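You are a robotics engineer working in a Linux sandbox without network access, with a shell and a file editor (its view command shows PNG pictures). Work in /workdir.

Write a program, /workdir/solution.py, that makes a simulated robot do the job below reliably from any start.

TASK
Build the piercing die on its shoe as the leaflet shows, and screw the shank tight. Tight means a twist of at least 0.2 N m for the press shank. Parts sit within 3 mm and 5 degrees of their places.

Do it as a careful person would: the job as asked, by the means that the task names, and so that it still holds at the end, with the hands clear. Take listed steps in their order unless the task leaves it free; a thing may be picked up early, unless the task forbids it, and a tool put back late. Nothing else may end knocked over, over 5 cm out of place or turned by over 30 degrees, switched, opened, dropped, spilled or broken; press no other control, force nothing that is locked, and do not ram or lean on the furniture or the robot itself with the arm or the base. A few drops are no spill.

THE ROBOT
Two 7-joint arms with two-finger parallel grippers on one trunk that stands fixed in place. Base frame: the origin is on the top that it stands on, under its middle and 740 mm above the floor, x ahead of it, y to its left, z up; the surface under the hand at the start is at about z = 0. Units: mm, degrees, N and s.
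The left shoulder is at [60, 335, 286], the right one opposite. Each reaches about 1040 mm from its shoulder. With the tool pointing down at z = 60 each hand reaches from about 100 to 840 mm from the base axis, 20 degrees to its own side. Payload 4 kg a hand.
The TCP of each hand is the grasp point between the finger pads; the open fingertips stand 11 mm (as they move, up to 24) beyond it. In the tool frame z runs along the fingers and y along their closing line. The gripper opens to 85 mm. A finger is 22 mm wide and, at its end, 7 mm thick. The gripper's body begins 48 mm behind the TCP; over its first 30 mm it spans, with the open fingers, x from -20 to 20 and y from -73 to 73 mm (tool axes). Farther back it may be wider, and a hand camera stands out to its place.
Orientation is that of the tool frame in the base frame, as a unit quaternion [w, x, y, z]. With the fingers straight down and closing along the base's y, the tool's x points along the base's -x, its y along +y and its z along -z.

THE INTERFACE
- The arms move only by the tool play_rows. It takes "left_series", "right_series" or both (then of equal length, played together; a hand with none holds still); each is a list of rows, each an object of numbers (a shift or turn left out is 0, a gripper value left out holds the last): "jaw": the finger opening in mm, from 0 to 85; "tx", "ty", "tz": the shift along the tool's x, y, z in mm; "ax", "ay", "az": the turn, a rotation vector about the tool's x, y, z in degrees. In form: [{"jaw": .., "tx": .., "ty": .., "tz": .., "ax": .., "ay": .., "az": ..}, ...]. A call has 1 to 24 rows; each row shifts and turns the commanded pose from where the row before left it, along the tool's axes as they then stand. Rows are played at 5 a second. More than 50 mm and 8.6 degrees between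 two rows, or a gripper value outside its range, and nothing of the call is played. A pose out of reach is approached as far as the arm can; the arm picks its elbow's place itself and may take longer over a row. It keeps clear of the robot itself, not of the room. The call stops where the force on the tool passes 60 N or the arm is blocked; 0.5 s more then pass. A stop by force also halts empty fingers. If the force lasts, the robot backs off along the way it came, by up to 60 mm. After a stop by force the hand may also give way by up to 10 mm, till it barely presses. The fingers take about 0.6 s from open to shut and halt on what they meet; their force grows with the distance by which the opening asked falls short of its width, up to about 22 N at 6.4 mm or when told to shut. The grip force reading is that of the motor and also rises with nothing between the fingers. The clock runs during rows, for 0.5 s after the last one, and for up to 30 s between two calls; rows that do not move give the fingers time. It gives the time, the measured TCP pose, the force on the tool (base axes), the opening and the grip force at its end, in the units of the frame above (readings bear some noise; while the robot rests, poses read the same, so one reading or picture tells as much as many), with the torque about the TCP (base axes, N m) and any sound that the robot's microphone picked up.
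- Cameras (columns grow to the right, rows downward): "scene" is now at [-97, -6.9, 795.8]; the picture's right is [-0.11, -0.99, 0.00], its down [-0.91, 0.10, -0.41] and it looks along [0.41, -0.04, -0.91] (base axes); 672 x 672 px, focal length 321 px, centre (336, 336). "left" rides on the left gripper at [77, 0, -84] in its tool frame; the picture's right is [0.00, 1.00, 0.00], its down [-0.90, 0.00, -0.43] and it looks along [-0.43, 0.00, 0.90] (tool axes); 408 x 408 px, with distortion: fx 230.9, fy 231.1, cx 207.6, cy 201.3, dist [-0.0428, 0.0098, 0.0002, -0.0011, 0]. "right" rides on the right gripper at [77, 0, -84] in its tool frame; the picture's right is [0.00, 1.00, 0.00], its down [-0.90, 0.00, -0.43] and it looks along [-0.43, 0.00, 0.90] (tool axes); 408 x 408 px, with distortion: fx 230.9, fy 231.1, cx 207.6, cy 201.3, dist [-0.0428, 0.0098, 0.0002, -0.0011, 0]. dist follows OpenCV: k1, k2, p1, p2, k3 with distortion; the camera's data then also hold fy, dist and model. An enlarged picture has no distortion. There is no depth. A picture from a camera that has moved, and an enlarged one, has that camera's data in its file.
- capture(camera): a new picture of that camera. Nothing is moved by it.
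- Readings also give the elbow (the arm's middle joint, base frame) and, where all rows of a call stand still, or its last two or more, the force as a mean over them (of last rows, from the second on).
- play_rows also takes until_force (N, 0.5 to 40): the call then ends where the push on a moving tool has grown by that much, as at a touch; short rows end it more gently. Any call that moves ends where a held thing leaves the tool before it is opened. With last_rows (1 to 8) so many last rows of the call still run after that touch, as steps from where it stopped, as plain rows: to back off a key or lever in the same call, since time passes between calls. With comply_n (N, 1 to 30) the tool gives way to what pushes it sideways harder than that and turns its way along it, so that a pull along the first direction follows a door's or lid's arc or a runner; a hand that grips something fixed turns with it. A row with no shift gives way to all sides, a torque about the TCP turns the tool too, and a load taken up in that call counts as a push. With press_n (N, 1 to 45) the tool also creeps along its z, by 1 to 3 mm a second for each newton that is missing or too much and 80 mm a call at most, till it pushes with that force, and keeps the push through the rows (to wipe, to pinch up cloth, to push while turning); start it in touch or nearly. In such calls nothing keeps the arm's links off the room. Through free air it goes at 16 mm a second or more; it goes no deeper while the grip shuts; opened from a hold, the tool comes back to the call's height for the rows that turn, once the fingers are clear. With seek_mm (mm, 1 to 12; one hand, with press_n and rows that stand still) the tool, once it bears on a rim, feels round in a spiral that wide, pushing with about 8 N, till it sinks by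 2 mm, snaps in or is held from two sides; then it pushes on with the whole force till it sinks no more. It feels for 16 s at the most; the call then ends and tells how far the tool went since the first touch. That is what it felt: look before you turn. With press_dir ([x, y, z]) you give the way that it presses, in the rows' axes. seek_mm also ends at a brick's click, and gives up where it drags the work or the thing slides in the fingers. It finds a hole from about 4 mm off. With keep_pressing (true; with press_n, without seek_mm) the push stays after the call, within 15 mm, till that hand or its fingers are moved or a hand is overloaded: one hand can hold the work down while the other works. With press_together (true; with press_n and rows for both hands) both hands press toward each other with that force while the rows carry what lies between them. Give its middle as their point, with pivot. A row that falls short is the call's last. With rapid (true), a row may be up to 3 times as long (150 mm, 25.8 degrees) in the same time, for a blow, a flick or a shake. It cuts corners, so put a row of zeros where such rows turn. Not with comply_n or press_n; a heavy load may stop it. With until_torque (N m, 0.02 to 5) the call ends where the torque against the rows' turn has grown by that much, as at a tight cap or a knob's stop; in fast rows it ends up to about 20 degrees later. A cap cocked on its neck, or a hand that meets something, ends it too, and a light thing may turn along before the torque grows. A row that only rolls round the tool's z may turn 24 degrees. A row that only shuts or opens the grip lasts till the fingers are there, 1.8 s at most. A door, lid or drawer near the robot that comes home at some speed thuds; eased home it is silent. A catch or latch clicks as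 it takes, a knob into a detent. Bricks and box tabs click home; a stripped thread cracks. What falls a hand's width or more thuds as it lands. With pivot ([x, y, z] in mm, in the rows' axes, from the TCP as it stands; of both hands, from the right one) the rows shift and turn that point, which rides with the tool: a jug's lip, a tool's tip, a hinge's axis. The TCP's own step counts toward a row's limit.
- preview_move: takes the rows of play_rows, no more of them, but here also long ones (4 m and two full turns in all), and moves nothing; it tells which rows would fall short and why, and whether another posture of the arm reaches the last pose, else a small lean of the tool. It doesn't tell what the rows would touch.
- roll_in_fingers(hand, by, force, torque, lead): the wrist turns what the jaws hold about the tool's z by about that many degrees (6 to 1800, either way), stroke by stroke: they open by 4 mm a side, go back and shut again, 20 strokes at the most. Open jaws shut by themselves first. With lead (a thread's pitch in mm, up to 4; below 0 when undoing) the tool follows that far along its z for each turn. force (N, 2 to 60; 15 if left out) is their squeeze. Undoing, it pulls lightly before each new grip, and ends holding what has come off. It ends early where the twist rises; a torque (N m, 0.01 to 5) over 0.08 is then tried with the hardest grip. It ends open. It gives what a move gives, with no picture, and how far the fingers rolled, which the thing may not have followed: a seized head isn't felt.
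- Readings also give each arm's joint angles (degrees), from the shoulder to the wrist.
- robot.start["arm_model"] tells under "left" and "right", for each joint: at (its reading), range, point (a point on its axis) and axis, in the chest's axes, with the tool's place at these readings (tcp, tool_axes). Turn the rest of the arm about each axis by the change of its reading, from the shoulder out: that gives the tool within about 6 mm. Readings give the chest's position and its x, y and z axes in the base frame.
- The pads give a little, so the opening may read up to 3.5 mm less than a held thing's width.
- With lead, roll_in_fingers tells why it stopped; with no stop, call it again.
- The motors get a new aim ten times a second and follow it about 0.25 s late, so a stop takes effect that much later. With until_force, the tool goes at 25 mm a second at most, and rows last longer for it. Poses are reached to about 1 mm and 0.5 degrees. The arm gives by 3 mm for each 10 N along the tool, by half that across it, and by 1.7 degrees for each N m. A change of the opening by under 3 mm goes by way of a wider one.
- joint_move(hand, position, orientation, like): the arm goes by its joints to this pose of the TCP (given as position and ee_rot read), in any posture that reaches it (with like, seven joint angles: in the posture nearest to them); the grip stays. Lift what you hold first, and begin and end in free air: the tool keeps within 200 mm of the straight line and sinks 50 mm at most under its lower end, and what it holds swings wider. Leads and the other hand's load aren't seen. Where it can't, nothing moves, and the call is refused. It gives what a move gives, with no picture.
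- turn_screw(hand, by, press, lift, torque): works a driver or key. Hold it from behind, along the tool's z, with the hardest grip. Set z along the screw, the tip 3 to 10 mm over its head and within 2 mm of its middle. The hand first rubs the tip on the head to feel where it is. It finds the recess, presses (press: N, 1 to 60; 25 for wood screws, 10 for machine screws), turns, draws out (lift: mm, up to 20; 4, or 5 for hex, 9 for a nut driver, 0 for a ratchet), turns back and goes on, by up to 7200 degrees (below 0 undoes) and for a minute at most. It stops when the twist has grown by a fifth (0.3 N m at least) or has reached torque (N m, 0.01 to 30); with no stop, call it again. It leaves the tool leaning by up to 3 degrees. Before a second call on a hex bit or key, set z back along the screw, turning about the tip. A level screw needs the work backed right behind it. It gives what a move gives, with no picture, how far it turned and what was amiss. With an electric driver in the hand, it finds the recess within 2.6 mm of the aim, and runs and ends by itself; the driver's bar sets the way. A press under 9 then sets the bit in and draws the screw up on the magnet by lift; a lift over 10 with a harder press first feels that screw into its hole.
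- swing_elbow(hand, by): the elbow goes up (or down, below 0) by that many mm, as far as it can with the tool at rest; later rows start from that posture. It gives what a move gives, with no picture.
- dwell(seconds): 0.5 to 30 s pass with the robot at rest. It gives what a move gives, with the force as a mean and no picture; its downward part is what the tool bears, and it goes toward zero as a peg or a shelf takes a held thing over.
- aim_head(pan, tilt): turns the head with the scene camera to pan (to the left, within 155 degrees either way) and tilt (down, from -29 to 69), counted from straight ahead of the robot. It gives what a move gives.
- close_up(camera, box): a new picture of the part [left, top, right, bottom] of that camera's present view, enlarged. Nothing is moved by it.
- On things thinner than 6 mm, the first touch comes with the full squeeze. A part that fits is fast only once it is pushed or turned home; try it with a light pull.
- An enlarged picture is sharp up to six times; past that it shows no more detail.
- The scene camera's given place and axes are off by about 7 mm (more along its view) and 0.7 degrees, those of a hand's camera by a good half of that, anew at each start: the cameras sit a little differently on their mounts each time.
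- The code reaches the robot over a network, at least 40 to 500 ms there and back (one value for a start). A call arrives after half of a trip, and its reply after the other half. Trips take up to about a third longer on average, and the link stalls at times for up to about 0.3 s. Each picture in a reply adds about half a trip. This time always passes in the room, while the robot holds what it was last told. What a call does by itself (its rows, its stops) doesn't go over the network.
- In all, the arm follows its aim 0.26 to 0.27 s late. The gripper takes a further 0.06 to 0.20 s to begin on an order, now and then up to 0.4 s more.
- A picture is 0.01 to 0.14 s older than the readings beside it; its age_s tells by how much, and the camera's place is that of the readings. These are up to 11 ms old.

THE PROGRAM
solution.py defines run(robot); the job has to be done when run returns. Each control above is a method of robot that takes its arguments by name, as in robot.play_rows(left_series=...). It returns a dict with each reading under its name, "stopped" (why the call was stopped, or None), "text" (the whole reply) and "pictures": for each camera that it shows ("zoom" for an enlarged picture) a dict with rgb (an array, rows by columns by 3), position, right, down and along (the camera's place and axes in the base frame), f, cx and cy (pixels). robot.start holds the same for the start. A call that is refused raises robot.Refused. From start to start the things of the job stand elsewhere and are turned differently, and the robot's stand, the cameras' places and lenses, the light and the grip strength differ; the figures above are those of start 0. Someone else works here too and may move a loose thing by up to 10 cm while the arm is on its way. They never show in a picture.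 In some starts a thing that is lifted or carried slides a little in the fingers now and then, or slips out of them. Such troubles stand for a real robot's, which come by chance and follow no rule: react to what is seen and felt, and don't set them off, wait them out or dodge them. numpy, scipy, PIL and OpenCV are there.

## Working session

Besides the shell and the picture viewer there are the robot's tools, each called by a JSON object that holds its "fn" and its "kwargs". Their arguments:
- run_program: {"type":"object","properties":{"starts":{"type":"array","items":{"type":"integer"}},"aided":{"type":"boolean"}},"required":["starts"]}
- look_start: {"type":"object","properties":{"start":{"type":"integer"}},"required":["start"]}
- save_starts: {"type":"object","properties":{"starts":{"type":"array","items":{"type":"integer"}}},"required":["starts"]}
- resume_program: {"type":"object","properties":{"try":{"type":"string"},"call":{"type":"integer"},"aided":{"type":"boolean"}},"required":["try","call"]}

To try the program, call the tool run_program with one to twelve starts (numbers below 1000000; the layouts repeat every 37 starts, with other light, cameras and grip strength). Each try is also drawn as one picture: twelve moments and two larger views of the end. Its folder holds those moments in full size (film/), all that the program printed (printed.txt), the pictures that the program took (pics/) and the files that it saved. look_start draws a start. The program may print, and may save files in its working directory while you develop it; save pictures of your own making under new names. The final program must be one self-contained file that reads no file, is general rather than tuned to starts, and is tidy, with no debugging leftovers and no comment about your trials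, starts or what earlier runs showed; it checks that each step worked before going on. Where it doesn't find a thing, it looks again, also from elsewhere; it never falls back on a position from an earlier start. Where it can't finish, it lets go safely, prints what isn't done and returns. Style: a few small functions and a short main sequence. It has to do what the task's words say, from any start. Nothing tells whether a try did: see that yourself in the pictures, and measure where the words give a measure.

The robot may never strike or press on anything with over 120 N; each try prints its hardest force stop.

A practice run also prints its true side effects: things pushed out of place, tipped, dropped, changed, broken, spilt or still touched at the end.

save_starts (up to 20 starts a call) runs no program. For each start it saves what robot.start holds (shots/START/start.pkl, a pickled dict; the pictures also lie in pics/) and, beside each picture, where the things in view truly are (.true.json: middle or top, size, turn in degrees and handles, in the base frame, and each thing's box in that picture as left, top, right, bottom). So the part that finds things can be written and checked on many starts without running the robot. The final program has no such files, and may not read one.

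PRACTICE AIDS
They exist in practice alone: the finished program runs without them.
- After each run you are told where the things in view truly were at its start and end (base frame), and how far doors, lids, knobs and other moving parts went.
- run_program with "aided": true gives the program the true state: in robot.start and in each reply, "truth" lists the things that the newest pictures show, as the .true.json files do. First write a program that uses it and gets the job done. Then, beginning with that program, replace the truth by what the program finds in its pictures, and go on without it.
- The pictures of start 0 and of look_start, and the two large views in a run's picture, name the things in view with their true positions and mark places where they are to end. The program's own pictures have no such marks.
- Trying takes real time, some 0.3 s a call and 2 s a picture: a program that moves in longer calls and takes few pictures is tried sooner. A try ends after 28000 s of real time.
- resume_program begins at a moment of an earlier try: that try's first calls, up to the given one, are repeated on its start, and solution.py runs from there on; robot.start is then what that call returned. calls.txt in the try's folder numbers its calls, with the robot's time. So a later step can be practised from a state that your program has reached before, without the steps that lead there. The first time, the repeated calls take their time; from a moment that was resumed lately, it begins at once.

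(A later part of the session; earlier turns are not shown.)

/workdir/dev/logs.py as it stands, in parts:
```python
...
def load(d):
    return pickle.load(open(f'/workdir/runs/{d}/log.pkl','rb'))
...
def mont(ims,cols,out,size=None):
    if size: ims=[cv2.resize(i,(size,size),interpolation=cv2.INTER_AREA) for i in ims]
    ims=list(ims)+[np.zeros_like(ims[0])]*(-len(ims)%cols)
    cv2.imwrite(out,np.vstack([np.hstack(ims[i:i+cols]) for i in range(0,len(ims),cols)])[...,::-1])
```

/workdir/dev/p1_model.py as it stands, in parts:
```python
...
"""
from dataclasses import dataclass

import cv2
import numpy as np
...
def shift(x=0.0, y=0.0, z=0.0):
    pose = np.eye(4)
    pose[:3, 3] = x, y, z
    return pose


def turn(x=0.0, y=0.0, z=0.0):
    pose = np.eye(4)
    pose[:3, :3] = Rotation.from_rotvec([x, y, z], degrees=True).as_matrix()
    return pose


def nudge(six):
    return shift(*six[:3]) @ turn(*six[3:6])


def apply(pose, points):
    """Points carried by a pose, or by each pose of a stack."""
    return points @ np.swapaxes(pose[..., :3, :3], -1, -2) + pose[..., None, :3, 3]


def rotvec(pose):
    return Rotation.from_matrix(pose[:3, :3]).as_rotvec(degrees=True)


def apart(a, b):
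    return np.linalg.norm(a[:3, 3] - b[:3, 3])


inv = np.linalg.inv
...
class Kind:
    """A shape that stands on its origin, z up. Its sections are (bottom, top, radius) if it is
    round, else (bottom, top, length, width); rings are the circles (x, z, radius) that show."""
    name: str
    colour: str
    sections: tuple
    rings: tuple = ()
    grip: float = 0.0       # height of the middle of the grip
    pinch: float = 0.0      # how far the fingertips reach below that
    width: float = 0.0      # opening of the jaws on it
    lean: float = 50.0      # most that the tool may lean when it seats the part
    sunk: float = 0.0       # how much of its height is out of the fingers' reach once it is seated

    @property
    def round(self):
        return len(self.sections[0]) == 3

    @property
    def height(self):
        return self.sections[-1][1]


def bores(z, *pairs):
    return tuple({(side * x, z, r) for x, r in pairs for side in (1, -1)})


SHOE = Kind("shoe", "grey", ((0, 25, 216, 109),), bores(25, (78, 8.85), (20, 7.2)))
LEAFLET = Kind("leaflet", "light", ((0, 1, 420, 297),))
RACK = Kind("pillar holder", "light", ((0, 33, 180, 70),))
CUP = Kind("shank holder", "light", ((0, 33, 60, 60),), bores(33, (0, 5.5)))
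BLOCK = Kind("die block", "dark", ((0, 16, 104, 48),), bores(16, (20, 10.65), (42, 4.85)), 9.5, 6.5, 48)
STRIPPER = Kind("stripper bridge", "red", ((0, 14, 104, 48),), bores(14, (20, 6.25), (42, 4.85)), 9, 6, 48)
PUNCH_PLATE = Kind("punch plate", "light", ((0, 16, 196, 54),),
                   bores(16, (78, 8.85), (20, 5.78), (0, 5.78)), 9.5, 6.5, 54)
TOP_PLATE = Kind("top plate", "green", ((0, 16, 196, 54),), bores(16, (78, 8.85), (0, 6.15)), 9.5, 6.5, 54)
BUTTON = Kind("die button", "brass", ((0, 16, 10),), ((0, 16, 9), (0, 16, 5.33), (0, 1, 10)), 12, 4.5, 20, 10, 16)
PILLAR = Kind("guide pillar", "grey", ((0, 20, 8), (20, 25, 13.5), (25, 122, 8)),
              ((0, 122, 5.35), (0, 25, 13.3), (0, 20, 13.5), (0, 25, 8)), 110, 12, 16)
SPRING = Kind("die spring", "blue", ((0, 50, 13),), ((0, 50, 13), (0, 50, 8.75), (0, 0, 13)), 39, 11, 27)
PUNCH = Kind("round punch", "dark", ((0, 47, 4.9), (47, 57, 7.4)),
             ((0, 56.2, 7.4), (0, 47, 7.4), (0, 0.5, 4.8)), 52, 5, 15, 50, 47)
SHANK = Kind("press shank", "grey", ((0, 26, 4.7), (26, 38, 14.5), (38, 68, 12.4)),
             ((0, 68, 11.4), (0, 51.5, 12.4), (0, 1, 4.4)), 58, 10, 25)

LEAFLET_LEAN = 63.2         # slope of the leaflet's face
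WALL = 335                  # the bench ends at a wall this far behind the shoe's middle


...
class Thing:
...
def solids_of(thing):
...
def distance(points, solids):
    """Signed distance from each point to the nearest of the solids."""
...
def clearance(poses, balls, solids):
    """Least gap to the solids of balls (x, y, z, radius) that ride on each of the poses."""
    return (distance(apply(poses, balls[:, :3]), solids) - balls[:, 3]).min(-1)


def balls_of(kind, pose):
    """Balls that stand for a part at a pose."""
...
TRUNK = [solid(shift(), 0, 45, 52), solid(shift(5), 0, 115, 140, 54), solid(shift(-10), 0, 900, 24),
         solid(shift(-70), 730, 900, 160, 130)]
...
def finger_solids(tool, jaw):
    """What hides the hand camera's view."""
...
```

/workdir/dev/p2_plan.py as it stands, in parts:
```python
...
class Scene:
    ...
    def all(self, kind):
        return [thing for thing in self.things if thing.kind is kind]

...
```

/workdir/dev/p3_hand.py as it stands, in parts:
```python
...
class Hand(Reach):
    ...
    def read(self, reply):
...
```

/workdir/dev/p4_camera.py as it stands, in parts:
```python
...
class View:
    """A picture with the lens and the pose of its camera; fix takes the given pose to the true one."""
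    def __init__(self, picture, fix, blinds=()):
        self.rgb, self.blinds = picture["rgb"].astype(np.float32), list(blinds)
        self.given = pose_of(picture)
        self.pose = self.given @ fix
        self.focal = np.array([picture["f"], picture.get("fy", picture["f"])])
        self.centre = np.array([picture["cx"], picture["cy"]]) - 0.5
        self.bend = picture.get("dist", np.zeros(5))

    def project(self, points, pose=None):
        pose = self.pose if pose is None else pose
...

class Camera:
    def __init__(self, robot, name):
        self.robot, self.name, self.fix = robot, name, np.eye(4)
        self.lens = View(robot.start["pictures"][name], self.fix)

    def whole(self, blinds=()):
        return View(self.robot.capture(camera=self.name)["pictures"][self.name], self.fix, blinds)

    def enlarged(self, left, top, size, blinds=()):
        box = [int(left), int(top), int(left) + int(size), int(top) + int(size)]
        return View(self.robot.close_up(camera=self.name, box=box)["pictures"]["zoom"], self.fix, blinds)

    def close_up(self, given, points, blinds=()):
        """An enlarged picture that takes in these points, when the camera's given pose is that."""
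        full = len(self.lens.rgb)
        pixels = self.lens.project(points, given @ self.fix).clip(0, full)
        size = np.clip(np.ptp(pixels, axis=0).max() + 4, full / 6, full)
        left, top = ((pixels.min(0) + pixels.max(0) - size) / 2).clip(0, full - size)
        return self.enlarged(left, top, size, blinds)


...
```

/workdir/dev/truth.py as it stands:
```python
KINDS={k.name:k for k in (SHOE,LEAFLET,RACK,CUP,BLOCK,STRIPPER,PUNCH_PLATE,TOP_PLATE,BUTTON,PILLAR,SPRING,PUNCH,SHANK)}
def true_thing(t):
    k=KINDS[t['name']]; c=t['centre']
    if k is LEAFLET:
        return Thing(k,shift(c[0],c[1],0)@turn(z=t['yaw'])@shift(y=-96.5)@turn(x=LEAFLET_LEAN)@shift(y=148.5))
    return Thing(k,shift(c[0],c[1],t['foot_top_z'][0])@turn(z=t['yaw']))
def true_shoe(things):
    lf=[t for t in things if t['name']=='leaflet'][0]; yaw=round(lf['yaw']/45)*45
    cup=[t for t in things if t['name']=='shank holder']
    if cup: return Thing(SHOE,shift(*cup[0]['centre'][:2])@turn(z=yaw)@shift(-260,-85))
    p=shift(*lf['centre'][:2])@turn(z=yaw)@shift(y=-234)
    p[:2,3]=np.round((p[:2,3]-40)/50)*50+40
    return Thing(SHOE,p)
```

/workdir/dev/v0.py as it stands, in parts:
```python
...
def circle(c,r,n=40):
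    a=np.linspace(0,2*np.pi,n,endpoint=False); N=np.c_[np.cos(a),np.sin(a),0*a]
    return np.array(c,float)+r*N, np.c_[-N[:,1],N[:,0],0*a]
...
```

View /tmp/m.png

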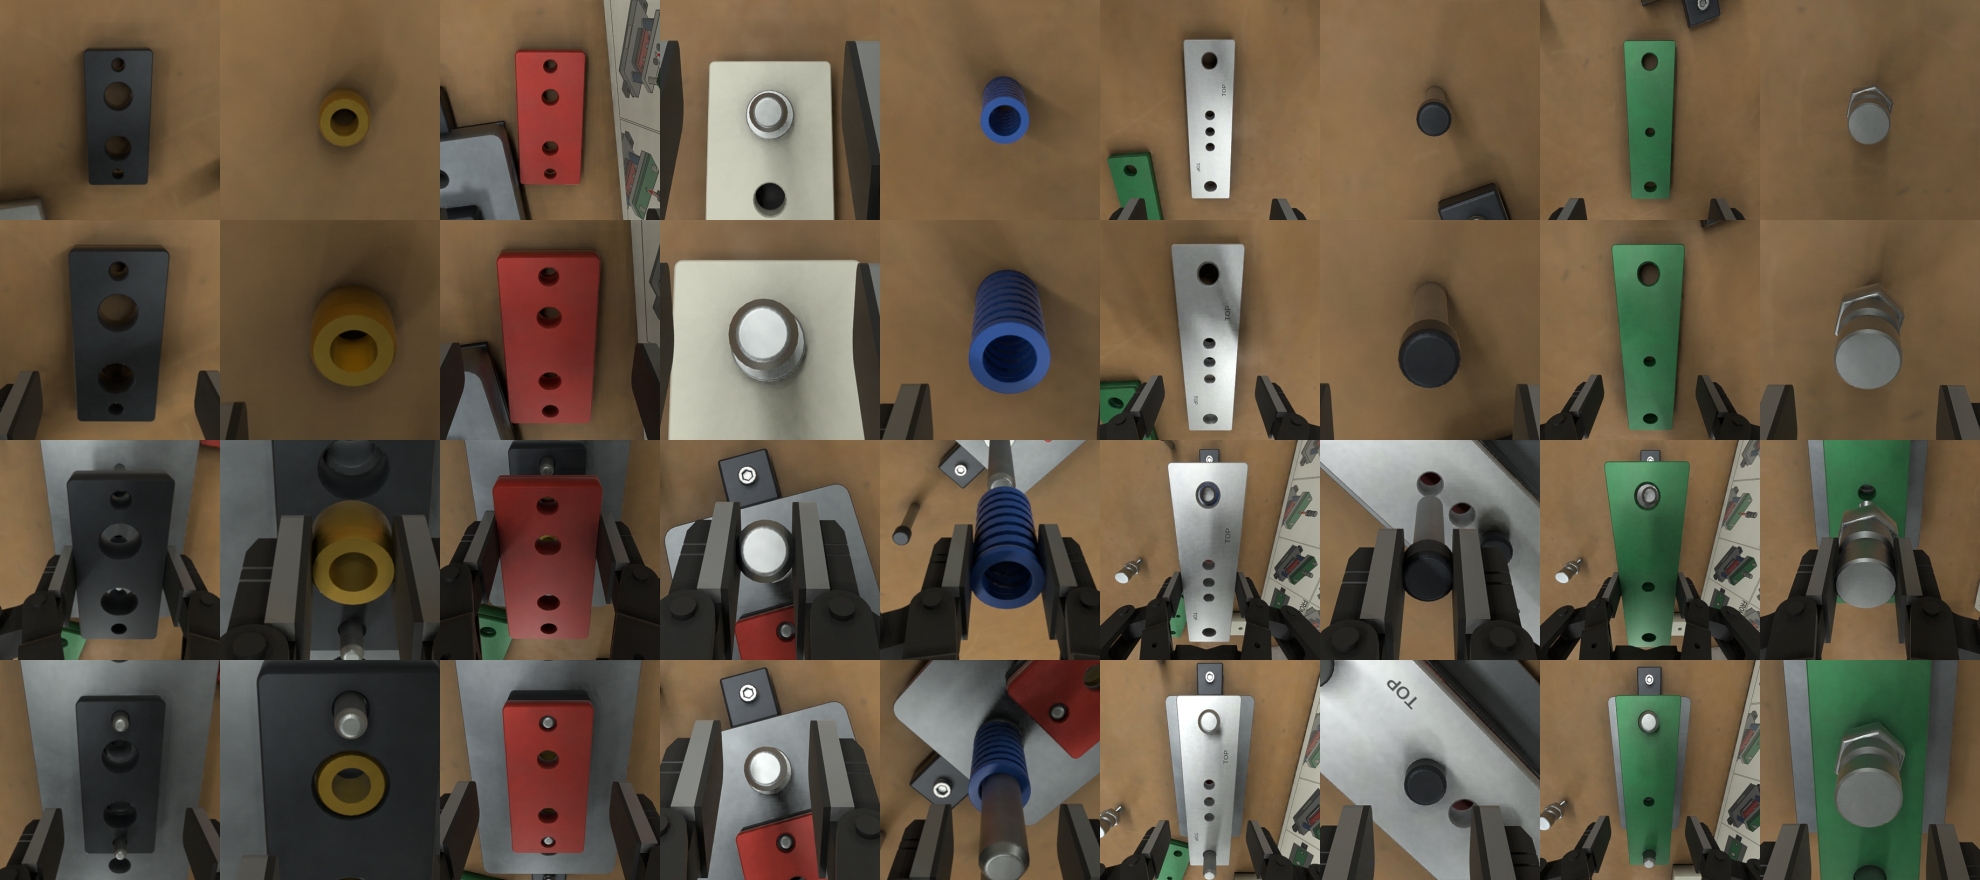

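```bash
cd /workdir/dev; python3 - <<'E'
s=open('p1_model.py').read()
s=s.replace("from dataclasses import dataclass\n","from dataclasses import dataclass\nfrom functools import cache, cached_property\n")
s=s.replace('''    sunk: float = 0.0       # how much of its height is out of the fingers' reach once it is seated
''','''    sunk: float = 0.0       # how much of its height is out of the fingers' reach once it is seated
    lying: tuple = ()       # if it can lie on its side: the height of its origin then, and its slope
''')
a=s.index('RACK = Kind'); b=s.index('LEAFLET_LEAN')
s=s[:a]+'''RACK = Kind("pillar holder", "light", ((0, 33, 180, 70),))
CUP = Kind("shank holder", "light", ((0, 33, 60, 60),), bores(33, (0, 5.5)))
BLOCK = Kind("die block", "dark", ((0, 16, 104, 48),), bores(16, (20, 10.65), (42, 4.85)), 9.5, 6.5, 48)
STRIPPER = Kind("stripper bridge", "red", ((0, 14, 104, 48),), bores(14, (20, 6.25), (42, 4.85)), 9, 6, 48)
PUNCH_PLATE = Kind("punch plate", "light", ((0, 16, 196, 54),),
                   bores(16, (78, 8.85), (20, 5.78), (0, 5.78)), 9.5, 6.5, 54)
TOP_PLATE = Kind("top plate", "green", ((0, 16, 196, 54),), bores(16, (78, 8.85), (0, 6.15)), 9.5, 6.5, 54)
BUTTON = Kind("die button", "brass", ((0, 16, 10),), ((0, 16, 9), (0, 16, 5.33), (0, 1, 10)),
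              11, 5, 20, lean=10, sunk=16, lying=(10, 0))
PILLAR = Kind("guide pillar", "grey", ((0, 20, 8), (20, 25, 13.5), (25, 122, 8)),
              ((0, 122, 5.35), (0, 25, 13.3), (0, 20, 13.5), (0, 25, 8)), 105, 12, 16, lying=(15, -3.4))
SPRING = Kind("die spring", "blue", ((0, 50, 13),), ((0, 50, 13), (0, 50, 8.75), (0, 0, 13)),
              37, 11, 27, lying=(13, 0))
PUNCH = Kind("round punch", "dark", ((0, 47, 4.9), (47, 57, 7.4)), ((0, 56.2, 7.4), (0, 47, 7.4), (0, 0.5, 4.8)),
             52, 11, 15, sunk=47, lying=(4.9, 3))
SHANK = Kind("press shank", "grey", ((0, 26, 4.7), (26, 38, 14.5), (38, 68, 12.4)),
             ((0, 68, 11.4), (0, 51.5, 12.4), (0, 1, 4.4)), 56, 11, 25, lying=(14.9, -2))

'''+s[b:]
open('p1_model.py','w').write(s)
s=open('p4_camera.py').read()
s=s.replace('''        self.bend = picture.get("dist", np.zeros(5))
''','''        self.bend = picture.get("dist", np.zeros(5))
        self.blurred = {}
''')
s=s.replace('''

class Camera:''','''
    def shows(self, pixels):
        return ((pixels > 3) & (pixels < np.array(self.rgb.shape[1::-1]) - 4)).all(-1)

    def scale(self, point):
        """Pixels to the millimetre at a point."""
        return self.focal[0] / max(50, (point - self.pose[:3, 3]) @ self.pose[:3, 2])

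    @cached_property
    def colours(self):
        """For each colour, how well each pixel fits it, from 0 to 1."""
        red, green, blue = np.log(cv2.GaussianBlur(self.rgb, (0, 0), 1) + 6).transpose(2, 0, 1)
        warm, yellow = red - green, green - blue
        wood = ramp(warm + yellow, 0.3, 0.5) * ramp(warm, 0.65, 0.5) * ramp(yellow - warm, 0.6, 0.4) * ramp(warm, 0.1, 0.2)
        light = green - (np.median(green[wood > 0.5]) if wood.mean() > 0.05 else np.median(green))
        plain = ramp(np.abs(warm + yellow - 0.05), 0.55, 0.35) * ramp(np.abs(warm), 0.35, 0.2)
        return {"wood": wood, "red": ramp(warm, 0.6, 0.85), "green": ramp(warm, -0.2, -0.4) * ramp(yellow, 0, 0.15),
                "blue": ramp(yellow, -0.25, -0.45), "brass": ramp(yellow - warm, 0.3, 0.6) * ramp(warm, 0, 0.1),
                "dark": plain * ramp(light, 0, -0.3), "grey": plain * ramp(light, -0.9, -0.6),
                "light": plain * ramp(light, -0.3, 0)}

    @cached_property
    def edges(self):
        """Thin lines along the picture's edges, as vectors at twice the angle of their normals."""
        smooth = cv2.GaussianBlur(self.rgb, (0, 0), 1)
        dx, dy = (cv2.Sobel(smooth, cv2.CV_32F, *order) for order in ((1, 0), (0, 1)))
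        doubled = np.dstack([(dx * dx - dy * dy).sum(2), 2 * (dx * dy).sum(2)])
        strength = np.linalg.norm(doubled, axis=2) ** 0.5 + 1e-3
        grain = 6 + 2 * np.percentile(strength, 35)
        lines = cv2.Canny(dx.astype(np.int16), dy.astype(np.int16), 0.5 * grain, 0.8 * grain, L2gradient=True) > 0
        return doubled * (lines * ramp(strength, 0.5 * grain, 2.5 * grain) / strength ** 2)[..., None]

    def agreement(self, pixels, normals, slack):
        """How well each row of pixels lies on edges with these normals, give or take slack pixels."""
        slack = 1.2 * 1.5 ** round(max(0, np.log(slack / 1.2) / np.log(1.5)))
        if slack not in self.blurred:
            self.blurred[slack] = cv2.GaussianBlur(self.edges, (0, 0), slack) * slack * 2.5
        seen, (x, y) = sample(self.blurred[slack], pixels), np.moveaxis(normals, -1, 0)
        return (seen[..., 0] * (x * x - y * y) + seen[..., 1] * 2 * x * y).clip(-0.5, 1).mean(-1)

    def offsets(self, pixels, normals, reach):
        """How far along its normal the strongest edge lies from each pixel, and how far to trust that."""
        steps = np.arange(-reach - 2, reach + 2.1, 0.5)
        profiles = sample(self.rgb, pixels[:, None] + steps[:, None] * normals[:, None])
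        slopes = np.linalg.norm(ndimage.gaussian_filter1d(profiles, 1.6, axis=1, order=1), axis=2)
        peaks = (slopes >= np.roll(slopes, 1, 1)) & (slopes > np.roll(slopes, -1, 1)) & (np.abs(steps) <= reach)
        best = np.argmax(peaks * slopes * np.exp(-(steps / reach) ** 2), 1).clip(1, len(steps) - 2)
        rows = np.arange(len(best))
        before, top, after = (slopes[rows, best + i] for i in (-1, 0, 1))
        fine = (before - after) / np.minimum(before - 2 * top + after, -1e-6) / 4
        return steps[best] + fine.clip(-0.5, 0.5), peaks[rows, best] * ramp(top, 0.6, 2.5)


def ramp(values, none, full):
    return np.clip((values - none) / (full - none), 0, 1).astype(np.float32)


def sample(image, pixels):
    return cv2.remap(image.astype(np.float32, copy=False), pixels.astype(np.float32), None, cv2.INTER_LINEAR)


class Camera:''')
s=s.replace('''    def close_up(self''','''    def mosaic(self, left, top, size, columns, rows):
        """One sharp picture, pieced together from enlarged ones."""
        whole, strips = self.whole(), []
        for y in range(top, top + rows * size, size):
            tiles = [self.enlarged(x, y, size) for x in range(left, left + columns * size, size)]
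            for x, tile in zip(range(left, left + columns * size, size), tiles):
                tile.rgb *= whole.rgb[y:y + size, x:x + size].mean() / tile.rgb.mean()
            tiles[0].rgb = np.hstack([tile.rgb for tile in tiles])
            strips.append(tiles[0])
        strips[0].rgb = np.vstack([strip.rgb for strip in strips])
        return whole, strips[0]

    def close_up(self''')
open('p4_camera.py','w').write(s)
E
cat > p5_see.py <<'E'


# ---------------------------------------------------------------- fitting shapes to pictures

@cache
def lines_of(kind):
    """Points and tangents along a shape's edges; a round shape is taken as seen from its +x."""
    def line(a, b, count):
        return np.c_[np.linspace(a, b, count), np.tile(np.subtract(b, a) / np.linalg.norm(np.subtract(b, a)), (count, 1))]

    lines = []
    for x, z, radius in kind.rings:
        angles = np.linspace(0, 2 * np.pi, 32 if kind.round else 16, endpoint=False)
        cos, sin = np.cos(angles), np.sin(angles)
        lines.append(np.c_[x + radius * cos, radius * sin, z + 0 * cos, -sin, cos, 0 * cos])
    for bottom, top, *size in kind.sections:
        for side in (1, -1):
            if kind.round:
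                y = side * size[0]
                lines.append(line((0, y, bottom + 2), (0, y, top - 2), min(16, int((top - bottom) / 3))))
            else:
                x, y = np.array(size) / 2
                for z, count in ((top, 16), (bottom, 4)):
                    lines.append(line((9 - x, side * y, z), (x - 9, side * y, z), count))
                    lines.append(line((side * x, 9 - y, z), (side * x, y - 9, z), count * 3 // 4))
    return np.vstack(lines)


@cache
def spots_of(kind):
    """Points on a shape that show its colour."""
    bottom, top, *size = kind.sections[-1]
    if kind.round:
        angles = np.arange(10) * np.pi / 5
        return np.c_[0.7 * size[0] * np.cos(angles), 0.7 * size[0] * np.sin(angles), top - np.arange(10) % 2 * 3 - 1]
    return np.array([(x * (size[0] / 2 - 6), y * (size[1] / 2 - 7), top) for x in np.linspace(-1, 1, 7) for y in (1, -1)])


def facing(kind, poses, eye):
    """The poses, with a round shape turned about its own axis so that its +x faces the eye."""
    if not kind.round:
        return poses
    toward = ((eye - poses[:, :3, 3])[:, None] @ poses[:, :3, :3])[:, 0]
    turned = poses.copy()
    turned[:, :3, :3] = poses[:, :3, :3] @ Rotation.from_euler("z", np.arctan2(toward[:, 1], toward[:, 0])).as_matrix()
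    return turned


def in_sight(view, points, solids):
    rays = view.pose[:3, 3] - points
    rays /= np.linalg.norm(rays, axis=1)[:, None]
    along = points[:, None] + rays[:, None] * np.r_[1.5, 3:100:3, 100:260:8][:, None]
    return view.shows(view.project(points)) & (distance(along, solids + view.blinds).min(1) > -0.5)


def outline(view, kind, pose, others=()):
    """Points on the edges that a view shows of a thing, and points a little further along these edges."""
    pose, lines = facing(kind, pose[None], view.pose[:3, 3])[0], lines_of(kind)
    points, further = apply(pose, lines[:, :3]), apply(pose, lines[:, :3] + lines[:, 3:] / 5)
    seen = in_sight(view, points, solids_of(Thing(kind, pose)) + list(others))
    return points[seen], further[seen]


def traced(view, points, further):
    """Pixels and normals of an outline."""
    pixels = view.project(points)
    along = view.project(further) - pixels
    return pixels, along[..., ::-1] * [1, -1] / (np.linalg.norm(along, axis=-1, keepdims=True) + 1e-6)


def tint(view, kind, poses):
    """How much of a kind's colour the view shows where it would be at each of the poses."""
    return sample(view.colours[kind.colour], view.project(apply(poses, spots_of(kind)))).mean(1)


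def match(view, kind, pose, others=()):
    """How well a view bears out that a thing is at a pose, from 0 to 1; None if it cannot tell."""
    points, further = outline(view, kind, pose, others)
    if len(points) < 0.3 * len(lines_of(kind)):
        return None
    pixels, normals = traced(view, points, further)
    spots = apply(pose, spots_of(kind))
    spots = spots[in_sight(view, spots, list(others))]
    colour = sample(view.colours[kind.colour], view.project(spots)[None]).mean() if len(spots) else 1
    return view.agreement(pixels[None], normals, 0.45 * view.scale(pose[:3, 3]))[0] * min(1, 0.3 + colour)


def fit(view, kind, pose, spread, others=(), axes=np.eye(3)):
    """The pose near by at which a shape fits a view best. Spread tells how far it may be shifted
    along, and turned about, each of the axes. Random trials get close; least squares do the rest."""
    frame, spread, dice = shift(*(pose @ shift(z=kind.height * 0.8))[:3, 3]), np.array(spread, float), np.random.default_rng(0)
    frame[:3, :3] = axes
    change, scale = np.zeros(6), view.scale(frame[:3, 3])

    def moved(six):
        return frame @ nudge(six) @ inv(frame)

    for share, reach in ((1, 0), (0.35, 0), (0.1, 0), (0, 3.5), (0, 2.5), (0, 2)):
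        points, further = outline(view, kind, moved(change) @ pose, others)
        if len(points) < 12:
            break
        pixels, normals = traced(view, points, further)
        slopes = np.stack([view.project(apply(moved(step), points)) - pixels for step in np.eye(6) / 10], -1) * 10
        if share:
            trials = dice.uniform(-share, share, (1500, 6)) * spread
            shifts = np.einsum("pak,tk->tpa", slopes, trials)
            scores = view.agreement(pixels + shifts, normals, shifts.std() / 7 + 0.3 * scale)
            change += trials[np.argmax(scores - 0.03 * (((change + trials) / (spread + 1e-6)) ** 2).sum(1))]
        else:
            offsets, trust = view.offsets(pixels, normals, reach)
            across = np.einsum("pak,pa->pk", slopes, normals) * spread
            weights = trust / (1 + (2.5 * offsets / reach) ** 2) * 20 / len(points) / (0.3 + 0.15 * scale) ** 2
            change += spread * np.linalg.solve(across.T * weights @ across + 9 * np.eye(6),
                                               across.T * weights @ offsets - 9 * change / (spread + 1e-6))
    return moved(change) @ pose


def on_bench(kind, pose, reach):
    """The spread of a thing that rests on the bench, if it is known to about that many mm."""
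    stands = kind.round and pose[2, 2] > 0.7
    return reach, reach, 0, 0, 0, 0 if stands else min(15, 4 + reach / 2)


def search(view, kind, rest, area, others, count=8):
    """Fitted poses at which a kind shows in an area, best first, with their matches. Rest is its
    pose at the origin; area tells which of some points on the bench come into question."""
    step = 3 if kind.round else 6
    grid = np.mgrid[-150:1250:step, -800:800:step, 0:1].reshape(3, -1).T.astype(float)
    grid = grid[area(grid)]
    top = apply(rest, spots_of(kind)).mean(0)
    middle = shift(-top[0], -top[1]) @ rest
    scale = view.scale(grid.mean(0)) if len(grid) else 1
    colour = cv2.GaussianBlur(view.colours[kind.colour], (0, 0), 4 * scale)
    pixels = view.project(grid + [0, 0, top[2]]).round().astype(int)
    shown = view.shows(pixels)
    grid = grid[shown][colour[pixels[shown, 1], pixels[shown, 0]] > 0.3]
    grid = grid[distance(grid + [0, 0, top[2]], others) > 2]
    angles = [0] if kind.round and rest[2, 2] > 0.7 else range(0, 360, 8) if kind.round else range(0, 180, 5)
    poses, scores = [np.zeros((0, 4, 4))], [[]]
    for angle in angles:
        for first in range(0, len(grid), 4000):
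            trials = np.tile(turn(z=angle) @ middle, (len(grid[first:first + 4000]), 1, 1))
            trials[:, :3, 3] += grid[first:first + 4000]
            trials = trials[tint(view, kind, trials) > 0.5]
            if len(trials):
                poses.append(trials)
                scores.append(rough_match(view, kind, trials, 0.45 * step * scale))
    poses, scores, found = np.vstack(poses), np.concatenate(scores), []
    while len(found) < count and len(poses) and scores.max() > 0.12:
        pose = poses[np.argmax(scores)]
        keep = np.linalg.norm(poses[:, :3, 3] - pose[:3, 3], axis=1) > 3 * step
        poses, scores = poses[keep], scores[keep]
        if clearance(pose[None], balls_of(kind, np.eye(4)), others)[0] > -8:
            pose = fit(view, kind, pose, on_bench(kind, pose, step), others)
            found.append((match(view, kind, pose, others) or 0, pose))
    return sorted(found, key=lambda each: -each[0])


def rough_match(view, kind, poses, slack):
    """A quick measure of how well a shape fits at each of many poses."""
    poses, lines = facing(kind, poses, view.pose[:3, 3]), lines_of(kind)
    lines = lines[(lines[:, 2] > kind.height - 1) | (lines[:, 0] >= 0) & kind.round][::2]
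    pixels, normals = traced(view, apply(poses, lines[:, :3]), apply(poses, lines[:, :3] + lines[:, 3:] / 5))
    return view.agreement(pixels, normals, slack) * (0.5 + tint(view, kind, poses) / 2)
E
cat > vt.py <<'E'
import time,sys
for f in ('p1_model','p2_plan','p4_camera','p5_see','truth','logs'): exec(open(f'/workdir/dev/{f}.py').read())
np.set_printoptions(suppress=True,precision=1,linewidth=200)
class Replay:
    def __init__(s,pics): s.p=list(pics); s.start={'pictures':{'scene':s.p[0]}}
    def capture(s,camera): return {'pictures':{camera:s.p.pop(0)}}
    def close_up(s,camera,box): return {'pictures':{'zoom':s.p.pop(0)}}
def survey_views(L):
    P=[pic(r) for n,k,r,t in L if t and t['tag']=='survey' and r and r['pictures']][:7]
    return Camera(Replay(P),'scene').mosaic(84,168,168,3,2)
def start_truth(d):
    import json,re
    return json.load(open(f"/workdir/shots/{int(re.search(r'start(\d+)',d)[1])%37}/pics/000_scene.true.json"))['things']
def draw(view,kind,pose,im=None,col=(0,255,0),others=()):
    im=view.rgb.clip(0,255).astype(np.uint8).copy() if im is None else im
    for p in view.project(outline(view,kind,pose,others)[0]): cv2.circle(im,tuple((p*16).round().astype(int).tolist()),16,col,-1,cv2.LINE_AA,4)
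    return im
E
cat > /tmp/t1.py <<'E'
exec(open('/workdir/dev/vt.py').read())
for d in sys.argv[1:]:
    L=load(d); whole,v=survey_views(L); T=start_truth(d); things=[true_thing(t) for t in T]+[true_shoe(T)]
    area=lambda g:(g[:,0]>20)&(g[:,0]<(720 if abs(things[-1].pose[0,0])<.5 else 1100))&(np.abs(g[:,1])<(560 if abs(things[-1].pose[0,0])<.5 else 350))
    others=list(TRUNK[:2])
    for kind in (SHOE,RACK,CUP,TOP_PLATE,STRIPPER,PUNCH_PLATE,BLOCK,SPRING,BUTTON,PILLAR,SHANK,PUNCH):
        t0=time.time(); o=[x for x in others] if kind is not PILLAR else TRUNK[:2]
        f=search(v,kind,shift(z=13 if kind is PILLAR else 0),area,o,6)
        tr=[t.pose for t in things if t.kind is kind]
        print(d[4:],kind.name.ljust(15),'%.1fs'%(time.time()-t0),' '.join('%.2f/%.0f'%(m,min([apart(p,q) for q in tr]+[999])) for m,p in f))
        for m,p in f[:max(1,len(tr))]: others+=solids_of(Thing(kind,p))
E
python3 /tmp/t1.py 012_start6 012_start2
```

```text
start6 shoe            5.9s 0.88/4 0.38/40 0.37/58 0.30/99 0.24/259 0.22/285
start6 pillar holder   2.5s 0.79/2 0.57/146 0.49/536 0.46/515 0.41/398 0.41/225
start6 shank holder    3.6s 0.88/999 0.48/999 0.44/999 0.40/999 0.40/999 0.39/999
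start6 top plate       1.1s 0.90/7 0.29/26 0.26/21 0.26/21 0.23/74 0.22/30
start6 stripper bridge 1.1s 0.81/2 0.28/22 0.25/22 0.17/38 0.15/20 0.13/41
start6 punch plate     3.3s 0.86/6 0.42/19 0.31/39 0.25/537 0.20/571 0.20/523
start6 die block       1.1s 0.89/4 0.39/20 0.37/42 0.30/21 0.28/39 0.14/311
start6 die spring      1.1s 0.91/3 0.90/4 0.54/5 0.42/12 0.36/17 0.32/32
start6 die button      0.7s 0.89/5 0.84/4 0.28/18 0.20/15
start6 guide pillar    2.1s 0.81/1 0.78/1 0.32/30 0.24/28 0.22/34 0.22/361
start6 press shank     2.4s 0.73/5 0.53/18 0.27/226 0.26/333 0.26/380 0.22/177
start6 round punch     1.9s 0.83/2 0.81/2 0.29/418 0.25/212 0.24/399 0.20/294
start2 shoe            7.3s 0.79/7 0.36/264 0.35/239 0.32/267 0.30/312 0.27/344
start2 pillar holder   4.3s 0.76/7 0.50/424 0.50/408 0.47/286 0.46/451 0.36/716
start2 shank holder    4.9s 0.85/8 0.53/230 0.39/255 0.37/298 0.36/788 0.34/843
start2 top plate       0.9s 0.72/9 0.29/21 0.28/4 0.23/27 0.22/73 0.20/84
start2 stripper bridge 0.9s 0.74/8 0.25/16 0.23/48 0.19/32 0.15/29
start2 punch plate     8.3s 0.68/9 0.39/27 0.25/588 0.20/492 0.19/563 0.17/647
start2 die block       1.5s 0.90/7 0.42/452 0.27/23 0.26/374 0.25/15 0.21/366
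start2 die spring      0.8s 0.86/7 0.84/8 0.48/13 0.42/3 0.18/11
start2 die button      0.4s 0.83/8 0.81/9 0.20/4
start2 guide pillar    1.8s 0.68/6 0.68/5 0.27/337 0.25/362 0.24/431 0.22/455
start2 press shank     2.2s 0.68/8 0.36/179 0.33/542 0.33/267 0.31/550 0.00/376
start2 round punch     1.4s 0.83/8 0.77/8 0.34/91 0.32/84 0.23/367 0.22/481
```

```bash
cd /workdir/dev; cat >> p5_see.py <<'E'


def calibrate(shoe, views):
    """Find how the cameras really sit, and where the shoe really is, from their views of it."""
    cameras, sightings = list(views), []
    for index, camera in enumerate(cameras):
        for view in views[camera]:
            pose = fit(view, SHOE, shoe.pose, (25, 25, 0, 0, 0, 3))
            pose = fit(view, SHOE, pose, (4, 4, 9, 1, 1, 1))
            if (match(view, SHOE, pose) or 1) > 0.4:
                points, further = outline(view, SHOE, pose)
                pixels, normals = traced(view, points, further)
                offsets, trust = view.offsets(pixels, normals, 2.5)
                sightings.append((index, view, apply(inv(pose), points), pixels + offsets[:, None] * normals,
                                  normals * trust[:, None] / view.scale(pose[:3, 3])))
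    doubt = np.ravel([(7, 7, 12, 0.7, 0.7, 0.7) if camera.name == "scene" else (4, 4, 6, 0.4, 0.4, 0.4) for camera in cameras])

    def placed(values):
        return shift(*values[:2]) @ shoe.pose @ turn(z=values[2])

    def misses(values):
        fixes = [nudge(six) for six in values[3:].reshape(-1, 6)]
        return np.concatenate([((view.project(apply(placed(values), points), view.given @ fixes[index]) - pixels)
                                * normals).sum(1) for index, view, points, pixels, normals in sightings]
                              + [0.3 * values[3:] / doubt])

    values = least_squares(misses, least_squares(misses, np.zeros(3 + len(doubt))).x, loss="soft_l1", f_scale=0.3).x
    shoe.pose = placed(values)
    for camera, six in zip(cameras, values[3:].reshape(-1, 6)):
        camera.fix = nudge(six)
    return misses(values), sightings
E
cat >> vt.py <<'E'
class Cam:
    def __init__(s,n): s.name=n; s.fix=np.eye(4)
def tool_of(r,h):
    w,x,y,z=r[h+'_ee_rot']; p=shift(*r[h+'_position']); p[:3,:3]=Rotation.from_quat([x,y,z,w]).as_matrix(); return p
def calib(d,L):
    T=start_truth(d); ts=true_shoe(T); whole,v=survey_views(L)
    shoe=Thing(SHOE,fit(v,SHOE,ts.pose,(20,20,0,0,0,3))); cams={n:Cam(n) for n in('left','right','scene')}; views={cams['scene']:[v]}
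    for n,k,r,t in L:
        if r and 'left_position' in r: last=r
        if t and t['tag']=='shoe' and n=='close_up':
            h=k['camera']; views.setdefault(cams[h],[]).append(View(pic(r),np.eye(4),finger_solids(tool_of(last,h),last[h+'_opening'])))
    out=calibrate(shoe,views); return shoe,ts,cams,out,v
def six(p): return np.r_[p[:3,3],rotvec(p)]
E
cat > /tmp/t2.py <<'E'
exec(open('/workdir/dev/vt.py').read())
np.set_printoptions(precision=2)
acc={}
for d in sys.argv[1:]:
    L=load(d); shoe,ts,cams,(res,S),v=calib(d,L)
    print(d,'shoe err',six(inv(ts.pose)@shoe.pose)[[0,1,5]],'n',len(S),'res',np.percentile(np.abs(res),[50,90]),*[six(c.fix) for c in cams.values()])
    i=0
    for index,view,pts,pix,nor in S:
        r=res[i:i+len(pts)]; i+=len(pts)
        if index==0: continue
        W=apply(shoe.pose,pts); eye=apply(inv(shoe.pose),view.pose[None,:3,3])[0]
        for p,w,e,n in zip(pts,W,r,nor):
            if np.linalg.norm(n)<1e-3: continue
            if abs(p[1])>54: key='long'; o=np.array([0,np.sign(p[1]),0])
            elif abs(p[0])>107: key='end'; o=np.array([np.sign(p[0]),0,0])
            else: c=78 if abs(p[0])>50 else 20; key='hole%d'%c; o=p-[np.sign(p[0])*c,0,p[2]]; o/=np.linalg.norm(o)
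            sg=np.sign((view.project(w+shoe.pose[:3,:3]@o*.1)-view.project(w))@n)
            key+=('bot' if p[2]<1 else 'top')+('near' if o@(eye-p)>10 else 'far' if o@(eye-p)<-10 else 'side')
            acc.setdefault(key,[]).append(-e*sg)
for k in sorted(acc): print(k,len(acc[k]),np.percentile(acc[k],[15,50,85]))
E
python3 /tmp/t2.py 012_start0 012_start2 012_start6 012_start12
```

```text
012_start0 shoe err [-0.34  0.19  0.08] n 19 res [ 7.77 13.43] [1.78 5.99 5.16 0.34 0.89 0.17] [ 0.93 -0.39 -1.86 -0.25 -0.56 -0.3 ] [ -2.32  -7.36 -10.32  -0.07   0.72  -0.1 ]
012_start2 shoe err [-0.53  0.18  0.21] n 19 res [5.75 8.36] [ 0.93  1.48  1.23  0.47  0.22 -0.1 ] [ 1.85  1.7  -2.56  0.38  0.21 -0.08] [ -2.05  -9.32 -12.17  -0.92   0.12  -0.03]
012_start6 shoe err [ 0.26  0.1  -0.04] n 19 res [3.   4.78] [ 4.43  3.06 -0.55  0.54 -0.24 -0.19] [ 1.55  1.31  3.92  0.06  0.02 -0.58] [ 2.53 -0.76 -2.77 -0.01 -0.3  -0.31]
012_start12 shoe err [ 0.09  0.12 -0.21] n 19 res [ 8.69 13.71] [-3.16  0.04 -2.52 -0.08 -0.45  0.33] [ 2.45 -2.19 -2.73 -0.09 -0.23  0.01] [  2.95  -0.74 -11.22   0.33   0.21   0.01]
endtopfar 1128 [-9.35 -0.28  8.  ]
hole20topfar 1149 [-6.77  0.89  9.08]
hole20topnear 953 [-9.69 -0.3   7.66]
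hole20topside 202 [-7.22 -0.77  7.15]
hole78topfar 816 [-7.69  0.13  8.  ]
hole78topnear 796 [-9.05 -0.63  7.47]
hole78topside 190 [-8.85 -0.64  7.99]
longbotnear 36 [-8.42 -0.16  8.16]
longbotside 152 [-8.03 -3.65  8.3 ]
longtopfar 953 [-6.69  3.31  7.01]
longtopnear 146 [-10.21   0.49   9.87]
longtopside 648 [-9.18 -4.94  9.18]
```

```bash
cd /workdir/dev; python3 - <<'E'
s=open('p5_see.py').read()
s=s.replace("    shoe.pose = placed(values)\n","    res = misses(values)\n    shoe.pose = placed(values)\n").replace("return misses(values), sightings","return res, sightings")
open('p5_see.py','w').write(s)
E
python3 /tmp/t2.py 012_start0 012_start2 012_start6 012_start12 | cut -c1-110
cat > /tmp/t3.py <<'E'
exec(open('/workdir/dev/vt.py').read())
d='012_start6'; L=load(d); shoe,ts,cams,(res,S),v=calib(d,L); ims=[]
for index,view,pts,pix,nor in S[1:7]:
    view.pose=view.given@list(cams.values())[0].fix
    ims.append(cv2.resize(draw(view,SHOE,shoe.pose),None,fx=1.3,fy=1.3))
mont(ims,3,'/tmp/m.png')
E
python3 /tmp/t3.py
```

```text
012_start0 shoe err [-0.34  0.19  0.08] n 19 res [0.27 0.62] [1.78 5.99 5.16 0.34 0.89 0.17] [ 0.93 -0.39 -1.8
012_start2 shoe err [-0.53  0.18  0.21] n 19 res [0.24 0.55] [ 0.93  1.48  1.23  0.47  0.22 -0.1 ] [ 1.85  1.7
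012_start6 shoe err [ 0.26  0.1  -0.04] n 19 res [0.26 0.59] [ 4.43  3.06 -0.55  0.54 -0.24 -0.19] [ 1.55  1.3
012_start12 shoe err [ 0.09  0.12 -0.21] n 19 res [0.2  0.57] [-3.16  0.04 -2.52 -0.08 -0.45  0.33] [ 2.45 -2.
endtopfar 1128 [-0.53 -0.3   0.1 ]
hole20topfar 1149 [0.01 0.27 0.51]
hole20topnear 953 [-0.04  0.18  0.4 ]
hole20topside 202 [-0.02  0.27  0.49]
hole78topfar 816 [-0.41 -0.1   0.2 ]
hole78topnear 796 [-0.71 -0.39 -0.14]
hole78topside 190 [-0.67 -0.24  0.08]
longbotnear 36 [-1.31 -0.34  0.83]
longbotside 152 [-0.19  0.28  0.62]
longtopfar 953 [-0.21  0.02  0.29]
longtopnear 146 [-0.11  0.04  0.21]
longtopside 648 [-0.15  0.15  0.43]
```

View /tmp/m.png

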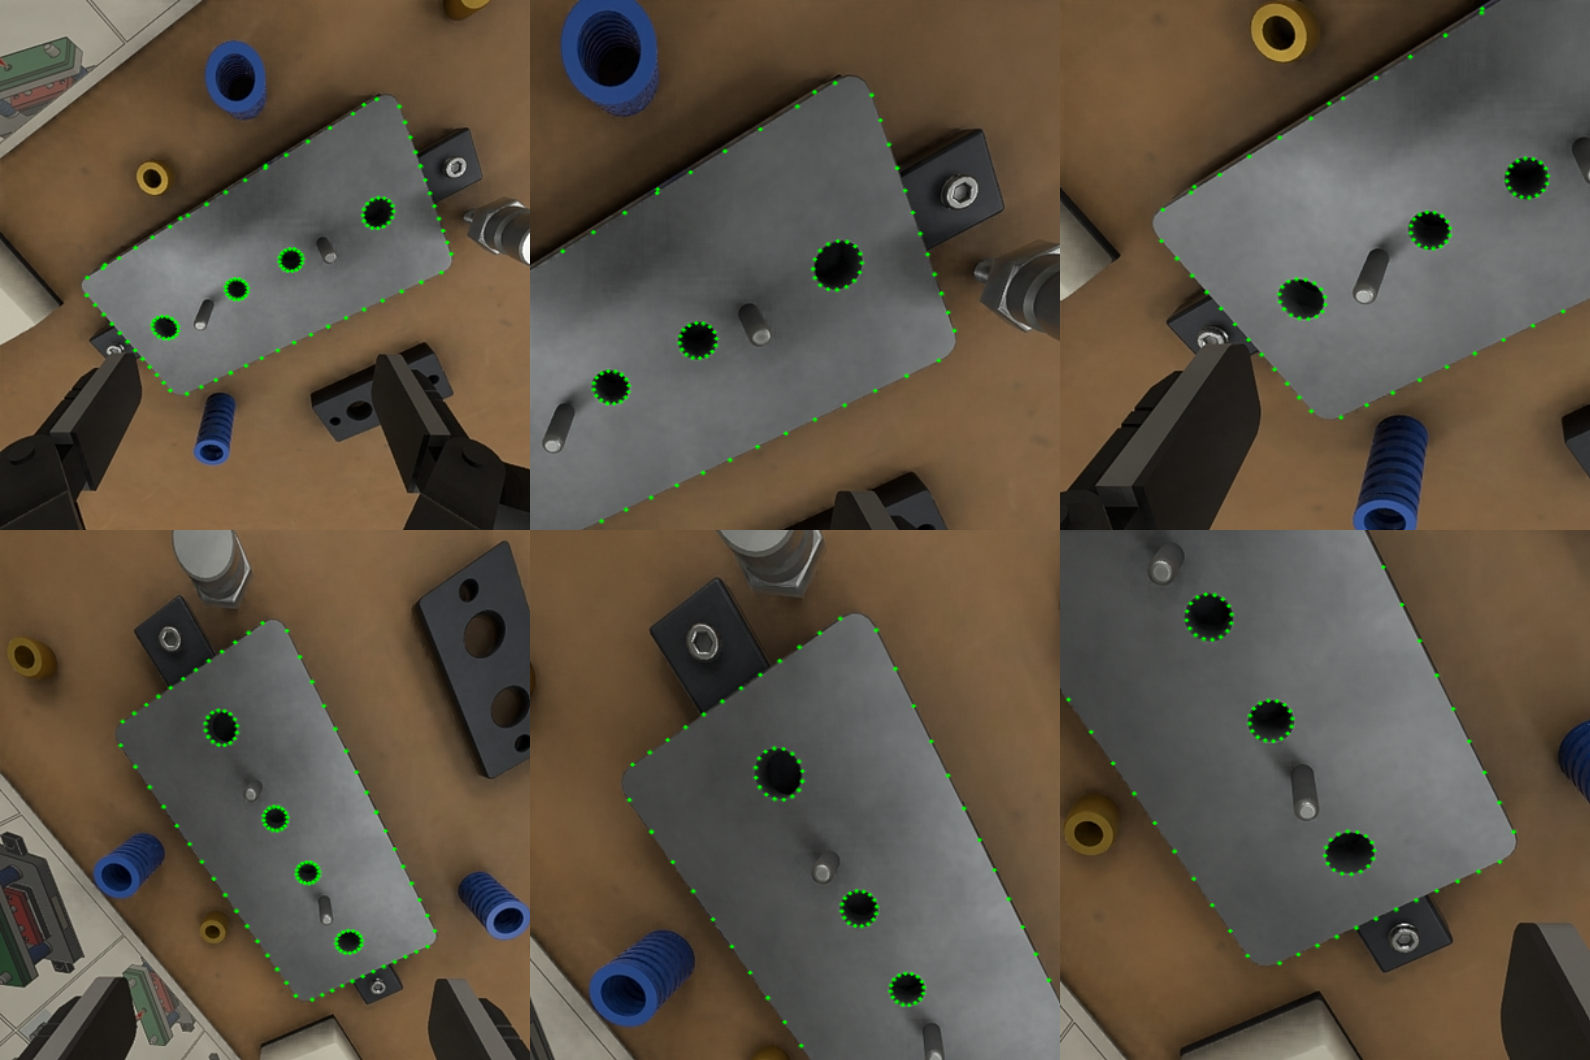

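```bash
cd /workdir/dev; sed -i 's/((0, 25, 216, 109),), bores(25, (78, 8.85), (20, 7.2))/((0, 25, 215.4, 109.2),), bores(25, (78, 8.6), (20, 7.4))/' p1_model.py
cat > /tmp/t4.py <<'E'
exec(open('/workdir/dev/vt.py').read())
np.set_printoptions(precision=1)
acc={}; ims={}; RES={}
for d in sys.argv[1:]:
    L=load(d); shoe,ts,cams,(res,S),v=calib(d,L)
    for n,k,r,t in L:
        if t and n=='close_up' and t['tag'] in('hover','low','held','seated'):
            kind=KINDS[t['part']]; view=View(pic(r),cams[t['hand']].fix,finger_solids(t['tool'],t['jaw'])); at=t['at']
            c=(at@shift(z=kind.height/2))[:3,3]; tr=min([x for x in r['truth'] if x['name']==kind.name],key=lambda x:np.linalg.norm(x['centre']-c))
            others=[s for nm,p,se in t['things'] if nm!='leaflet' and not(nm==kind.name and apart(p,at)<2) for s in solids_of(Thing(KINDS[nm],p))] if t['tag']!='held' else []
            if t['tag']=='held': p=fit(view,kind,at,(0.6,0.6,12,0.3,0.3,0 if kind.round else .5))
            elif t['tag']=='seated': p=fit(view,kind,at,(1,1,12,0.3,0.3,0 if kind.round else .5),others)
            else:
                rg=15 if t['tag']=='hover' else 6; p=fit(view,kind,shift(.6*rg,-.5*rg)@at,on_bench(kind,at,rg),others)
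            e=(p@shift(z=kind.height/2))[:3,3]-tr['centre']; x=t['tool'][:3,0]*[1,1,0]; x/=np.linalg.norm(x); y=np.cross(x,[0,0,1])
            m=match(view,kind,p,others); acc.setdefault((kind.name,t['tag']),[]).append([e@x,e@y,e[2],10*(m if m is not None else -1)])
            ims.setdefault((kind.name,t['tag']),[]).append(draw(view,kind,p,others=others))
for k in sorted(acc):
    a=np.array(acc[k]); print(k[0][-10:].ljust(10),k[1].ljust(6),len(a),'mean',a.mean(0),'min',a.min(0),'max',a.max(0))
pickle.dump(ims,open('/tmp/ims.pkl','wb'))
E
python3 /tmp/t4.py 012_start0 012_start2 012_start6 012_start12
```

```text
die block  held   9 mean [ 0.1 -0.1 -0.   6. ] min [-0.5 -0.9 -3.4  2.5] max [1.  0.4 1.  8.5]
die block  hover  5 mean [ 0.2 -0.1  0.   8.6] min [-0.7 -0.6  0.   8.2] max [0.9 0.3 0.  8.9]
die block  low    5 mean [-0.3 -0.   0.   8. ] min [-0.7 -0.6 -0.   7.1] max [0.4 0.6 0.  9.3]
die block  seated 4 mean [-0.4 -0.3 -0.4  7.8] min [-0.9 -0.5 -0.8  6.4] max [ 0.  -0.1  0.4  8.6]
die button held   18 mean [-0.1 -0.2  0.5  8.9] min [-0.9 -0.7 -1.   8.1] max [0.7 0.3 2.6 9.7]
die button hover  9 mean [0.  0.  0.  9.1] min [-0.6 -1.  -0.   8.7] max [1.  0.9 0.  9.3]
die button low    9 mean [-0.1 -0.2  0.   9.7] min [-0.6 -1.  -0.   9.5] max [0.5 0.8 0.  9.9]
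die button seated 8 mean [-0.  -0.1  0.9  9.8] min [-0.3 -0.5  0.2  9.7] max [0.2 0.4 1.5 9.9]
die spring held   16 mean [-0.1 -0.2  0.5  8.5] min [-0.8 -0.7 -1.3  7.8] max [0.6 0.4 2.  9.2]
die spring hover  8 mean [ 0.1  0.3 -0.   8.8] min [-0.3 -0.1 -0.   8.5] max [0.6 0.5 0.  9.6]
die spring low    8 mean [-0.   0.1 -0.   9.4] min [-0.9 -0.3 -0.   9.1] max [0.9 0.6 0.  9.7]
die spring seated 8 mean [-0.2  0.2  0.9  9. ] min [-1.3 -0.1 -0.2  8.4] max [0.6 0.4 2.5 9.3]
ide pillar held   16 mean [-0.1 -0.   0.7  5.3] min [ -0.8  -0.7  -3.1 -10. ] max [0.7 0.5 2.1 8.7]
ide pillar hover  8 mean [-0.  -0.1  0.   8.1] min [-0.9 -1.3  0.   7.2] max [0.9 0.8 0.  8.5]
ide pillar low    8 mean [-0.5 -0.2  0.   7.7] min [-1.6 -1.   0.   7.3] max [0.6 0.2 0.  8.6]
ide pillar seated 8 mean [0.1 0.3 0.5 7.4] min [-0.1 -0.  -3.8  6.4] max [0.4 0.9 1.6 8.3]
ress shank held   6 mean [-0.1  0.   0.1  5.3] min [-1.  -0.2 -1.1  3.7] max [0.8 0.4 0.8 6.9]
ress shank hover  3 mean [ 0.  -0.  -0.   7.3] min [-0.3 -0.1 -0.   7.1] max [0.3 0.1 0.  7.5]
ress shank low    3 mean [ 0.2  0.2 -0.   7.2] min [-0.1 -0.1 -0.   6.9] max [0.7 0.6 0.  7.4]
ress shank seated 3 mean [-0.1 -0.   0.7  6.3] min [-0.7 -0.5 -0.3  4.5] max [0.3 0.2 1.4 7.6]
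unch plate held   8 mean [-0.2 -0.3 -0.3  8.2] min [-1.  -0.6 -1.   7.2] max [0.9 0.3 0.4 8.7]
unch plate hover  4 mean [ 0.   0.1 -0.   8.6] min [-0.7 -0.8 -0.   8.2] max [0.7 0.7 0.  8.9]
unch plate low    4 mean [-0.1  0.1 -0.   8.2] min [-1.  -0.4 -0.   7.8] max [0.8 0.5 0.  8.4]
unch plate seated 4 mean [-0.2 -0.1 -0.8  8.7] min [-1.1 -0.4 -1.7  8.5] max [ 0.5  0.3 -0.3  8.8]
ound punch held   14 mean [-0.1 -0.2  0.5  7.1] min [-0.9 -0.7 -1.5  5.2] max [0.6 0.4 2.3 8.6]
ound punch hover  8 mean [ 0.1  0.2 -0.5  8.1] min [-0.5 -0.9 -0.5  7.4] max [ 0.9  1.1 -0.5  8.5]
ound punch low    8 mean [ 0.1  0.1 -0.5  8.4] min [-0.5 -0.9 -0.5  8.1] max [ 0.7  0.8 -0.5  8.7]
ound punch seated 7 mean [-0.2 -0.3 -1.   8.5] min [-0.7 -1.  -2.4  8. ] max [ 0.3  0.  -0.2  8.9]
per bridge held   8 mean [ 0.3 -0.1  0.5  6.5] min [-0.1 -0.7 -0.1  5.6] max [1.  0.2 0.9 7.5]
per bridge hover  4 mean [-0.   0.2  0.   7.4] min [-0.3 -0.2 -0.   7.2] max [0.7 0.9 0.  7.9]
per bridge low    4 mean [-0.6 -0.1 -0.   7.8] min [-1.3 -0.5 -0.   7.3] max [-0.   0.5  0.   8.7]
per bridge seated 4 mean [-0.5 -0.5 -0.1  8.2] min [-0.8 -0.7 -0.6  7.4] max [-0.2 -0.2  0.3  8.6]
top plate  held   7 mean [ 0.  -0.1  0.1  8.3] min [-0.6 -0.5 -0.3  7.1] max [0.6 0.3 0.4 9. ]
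top plate  hover  4 mean [ 0.2  0.1 -0.   8.8] min [-0.2 -0.4 -0.   8.6] max [0.7 0.4 0.  9.1]
top plate  low    4 mean [-0.   0.3 -0.   8.7] min [-0.4 -0.2 -0.   8.5] max [0.3 0.8 0.  9. ]
top plate  seated 3 mean [-0.1 -0.  -0.5  8.9] min [-0.3 -0.2 -0.6  8.9] max [ 0.2  0.1 -0.4  9. ]
```

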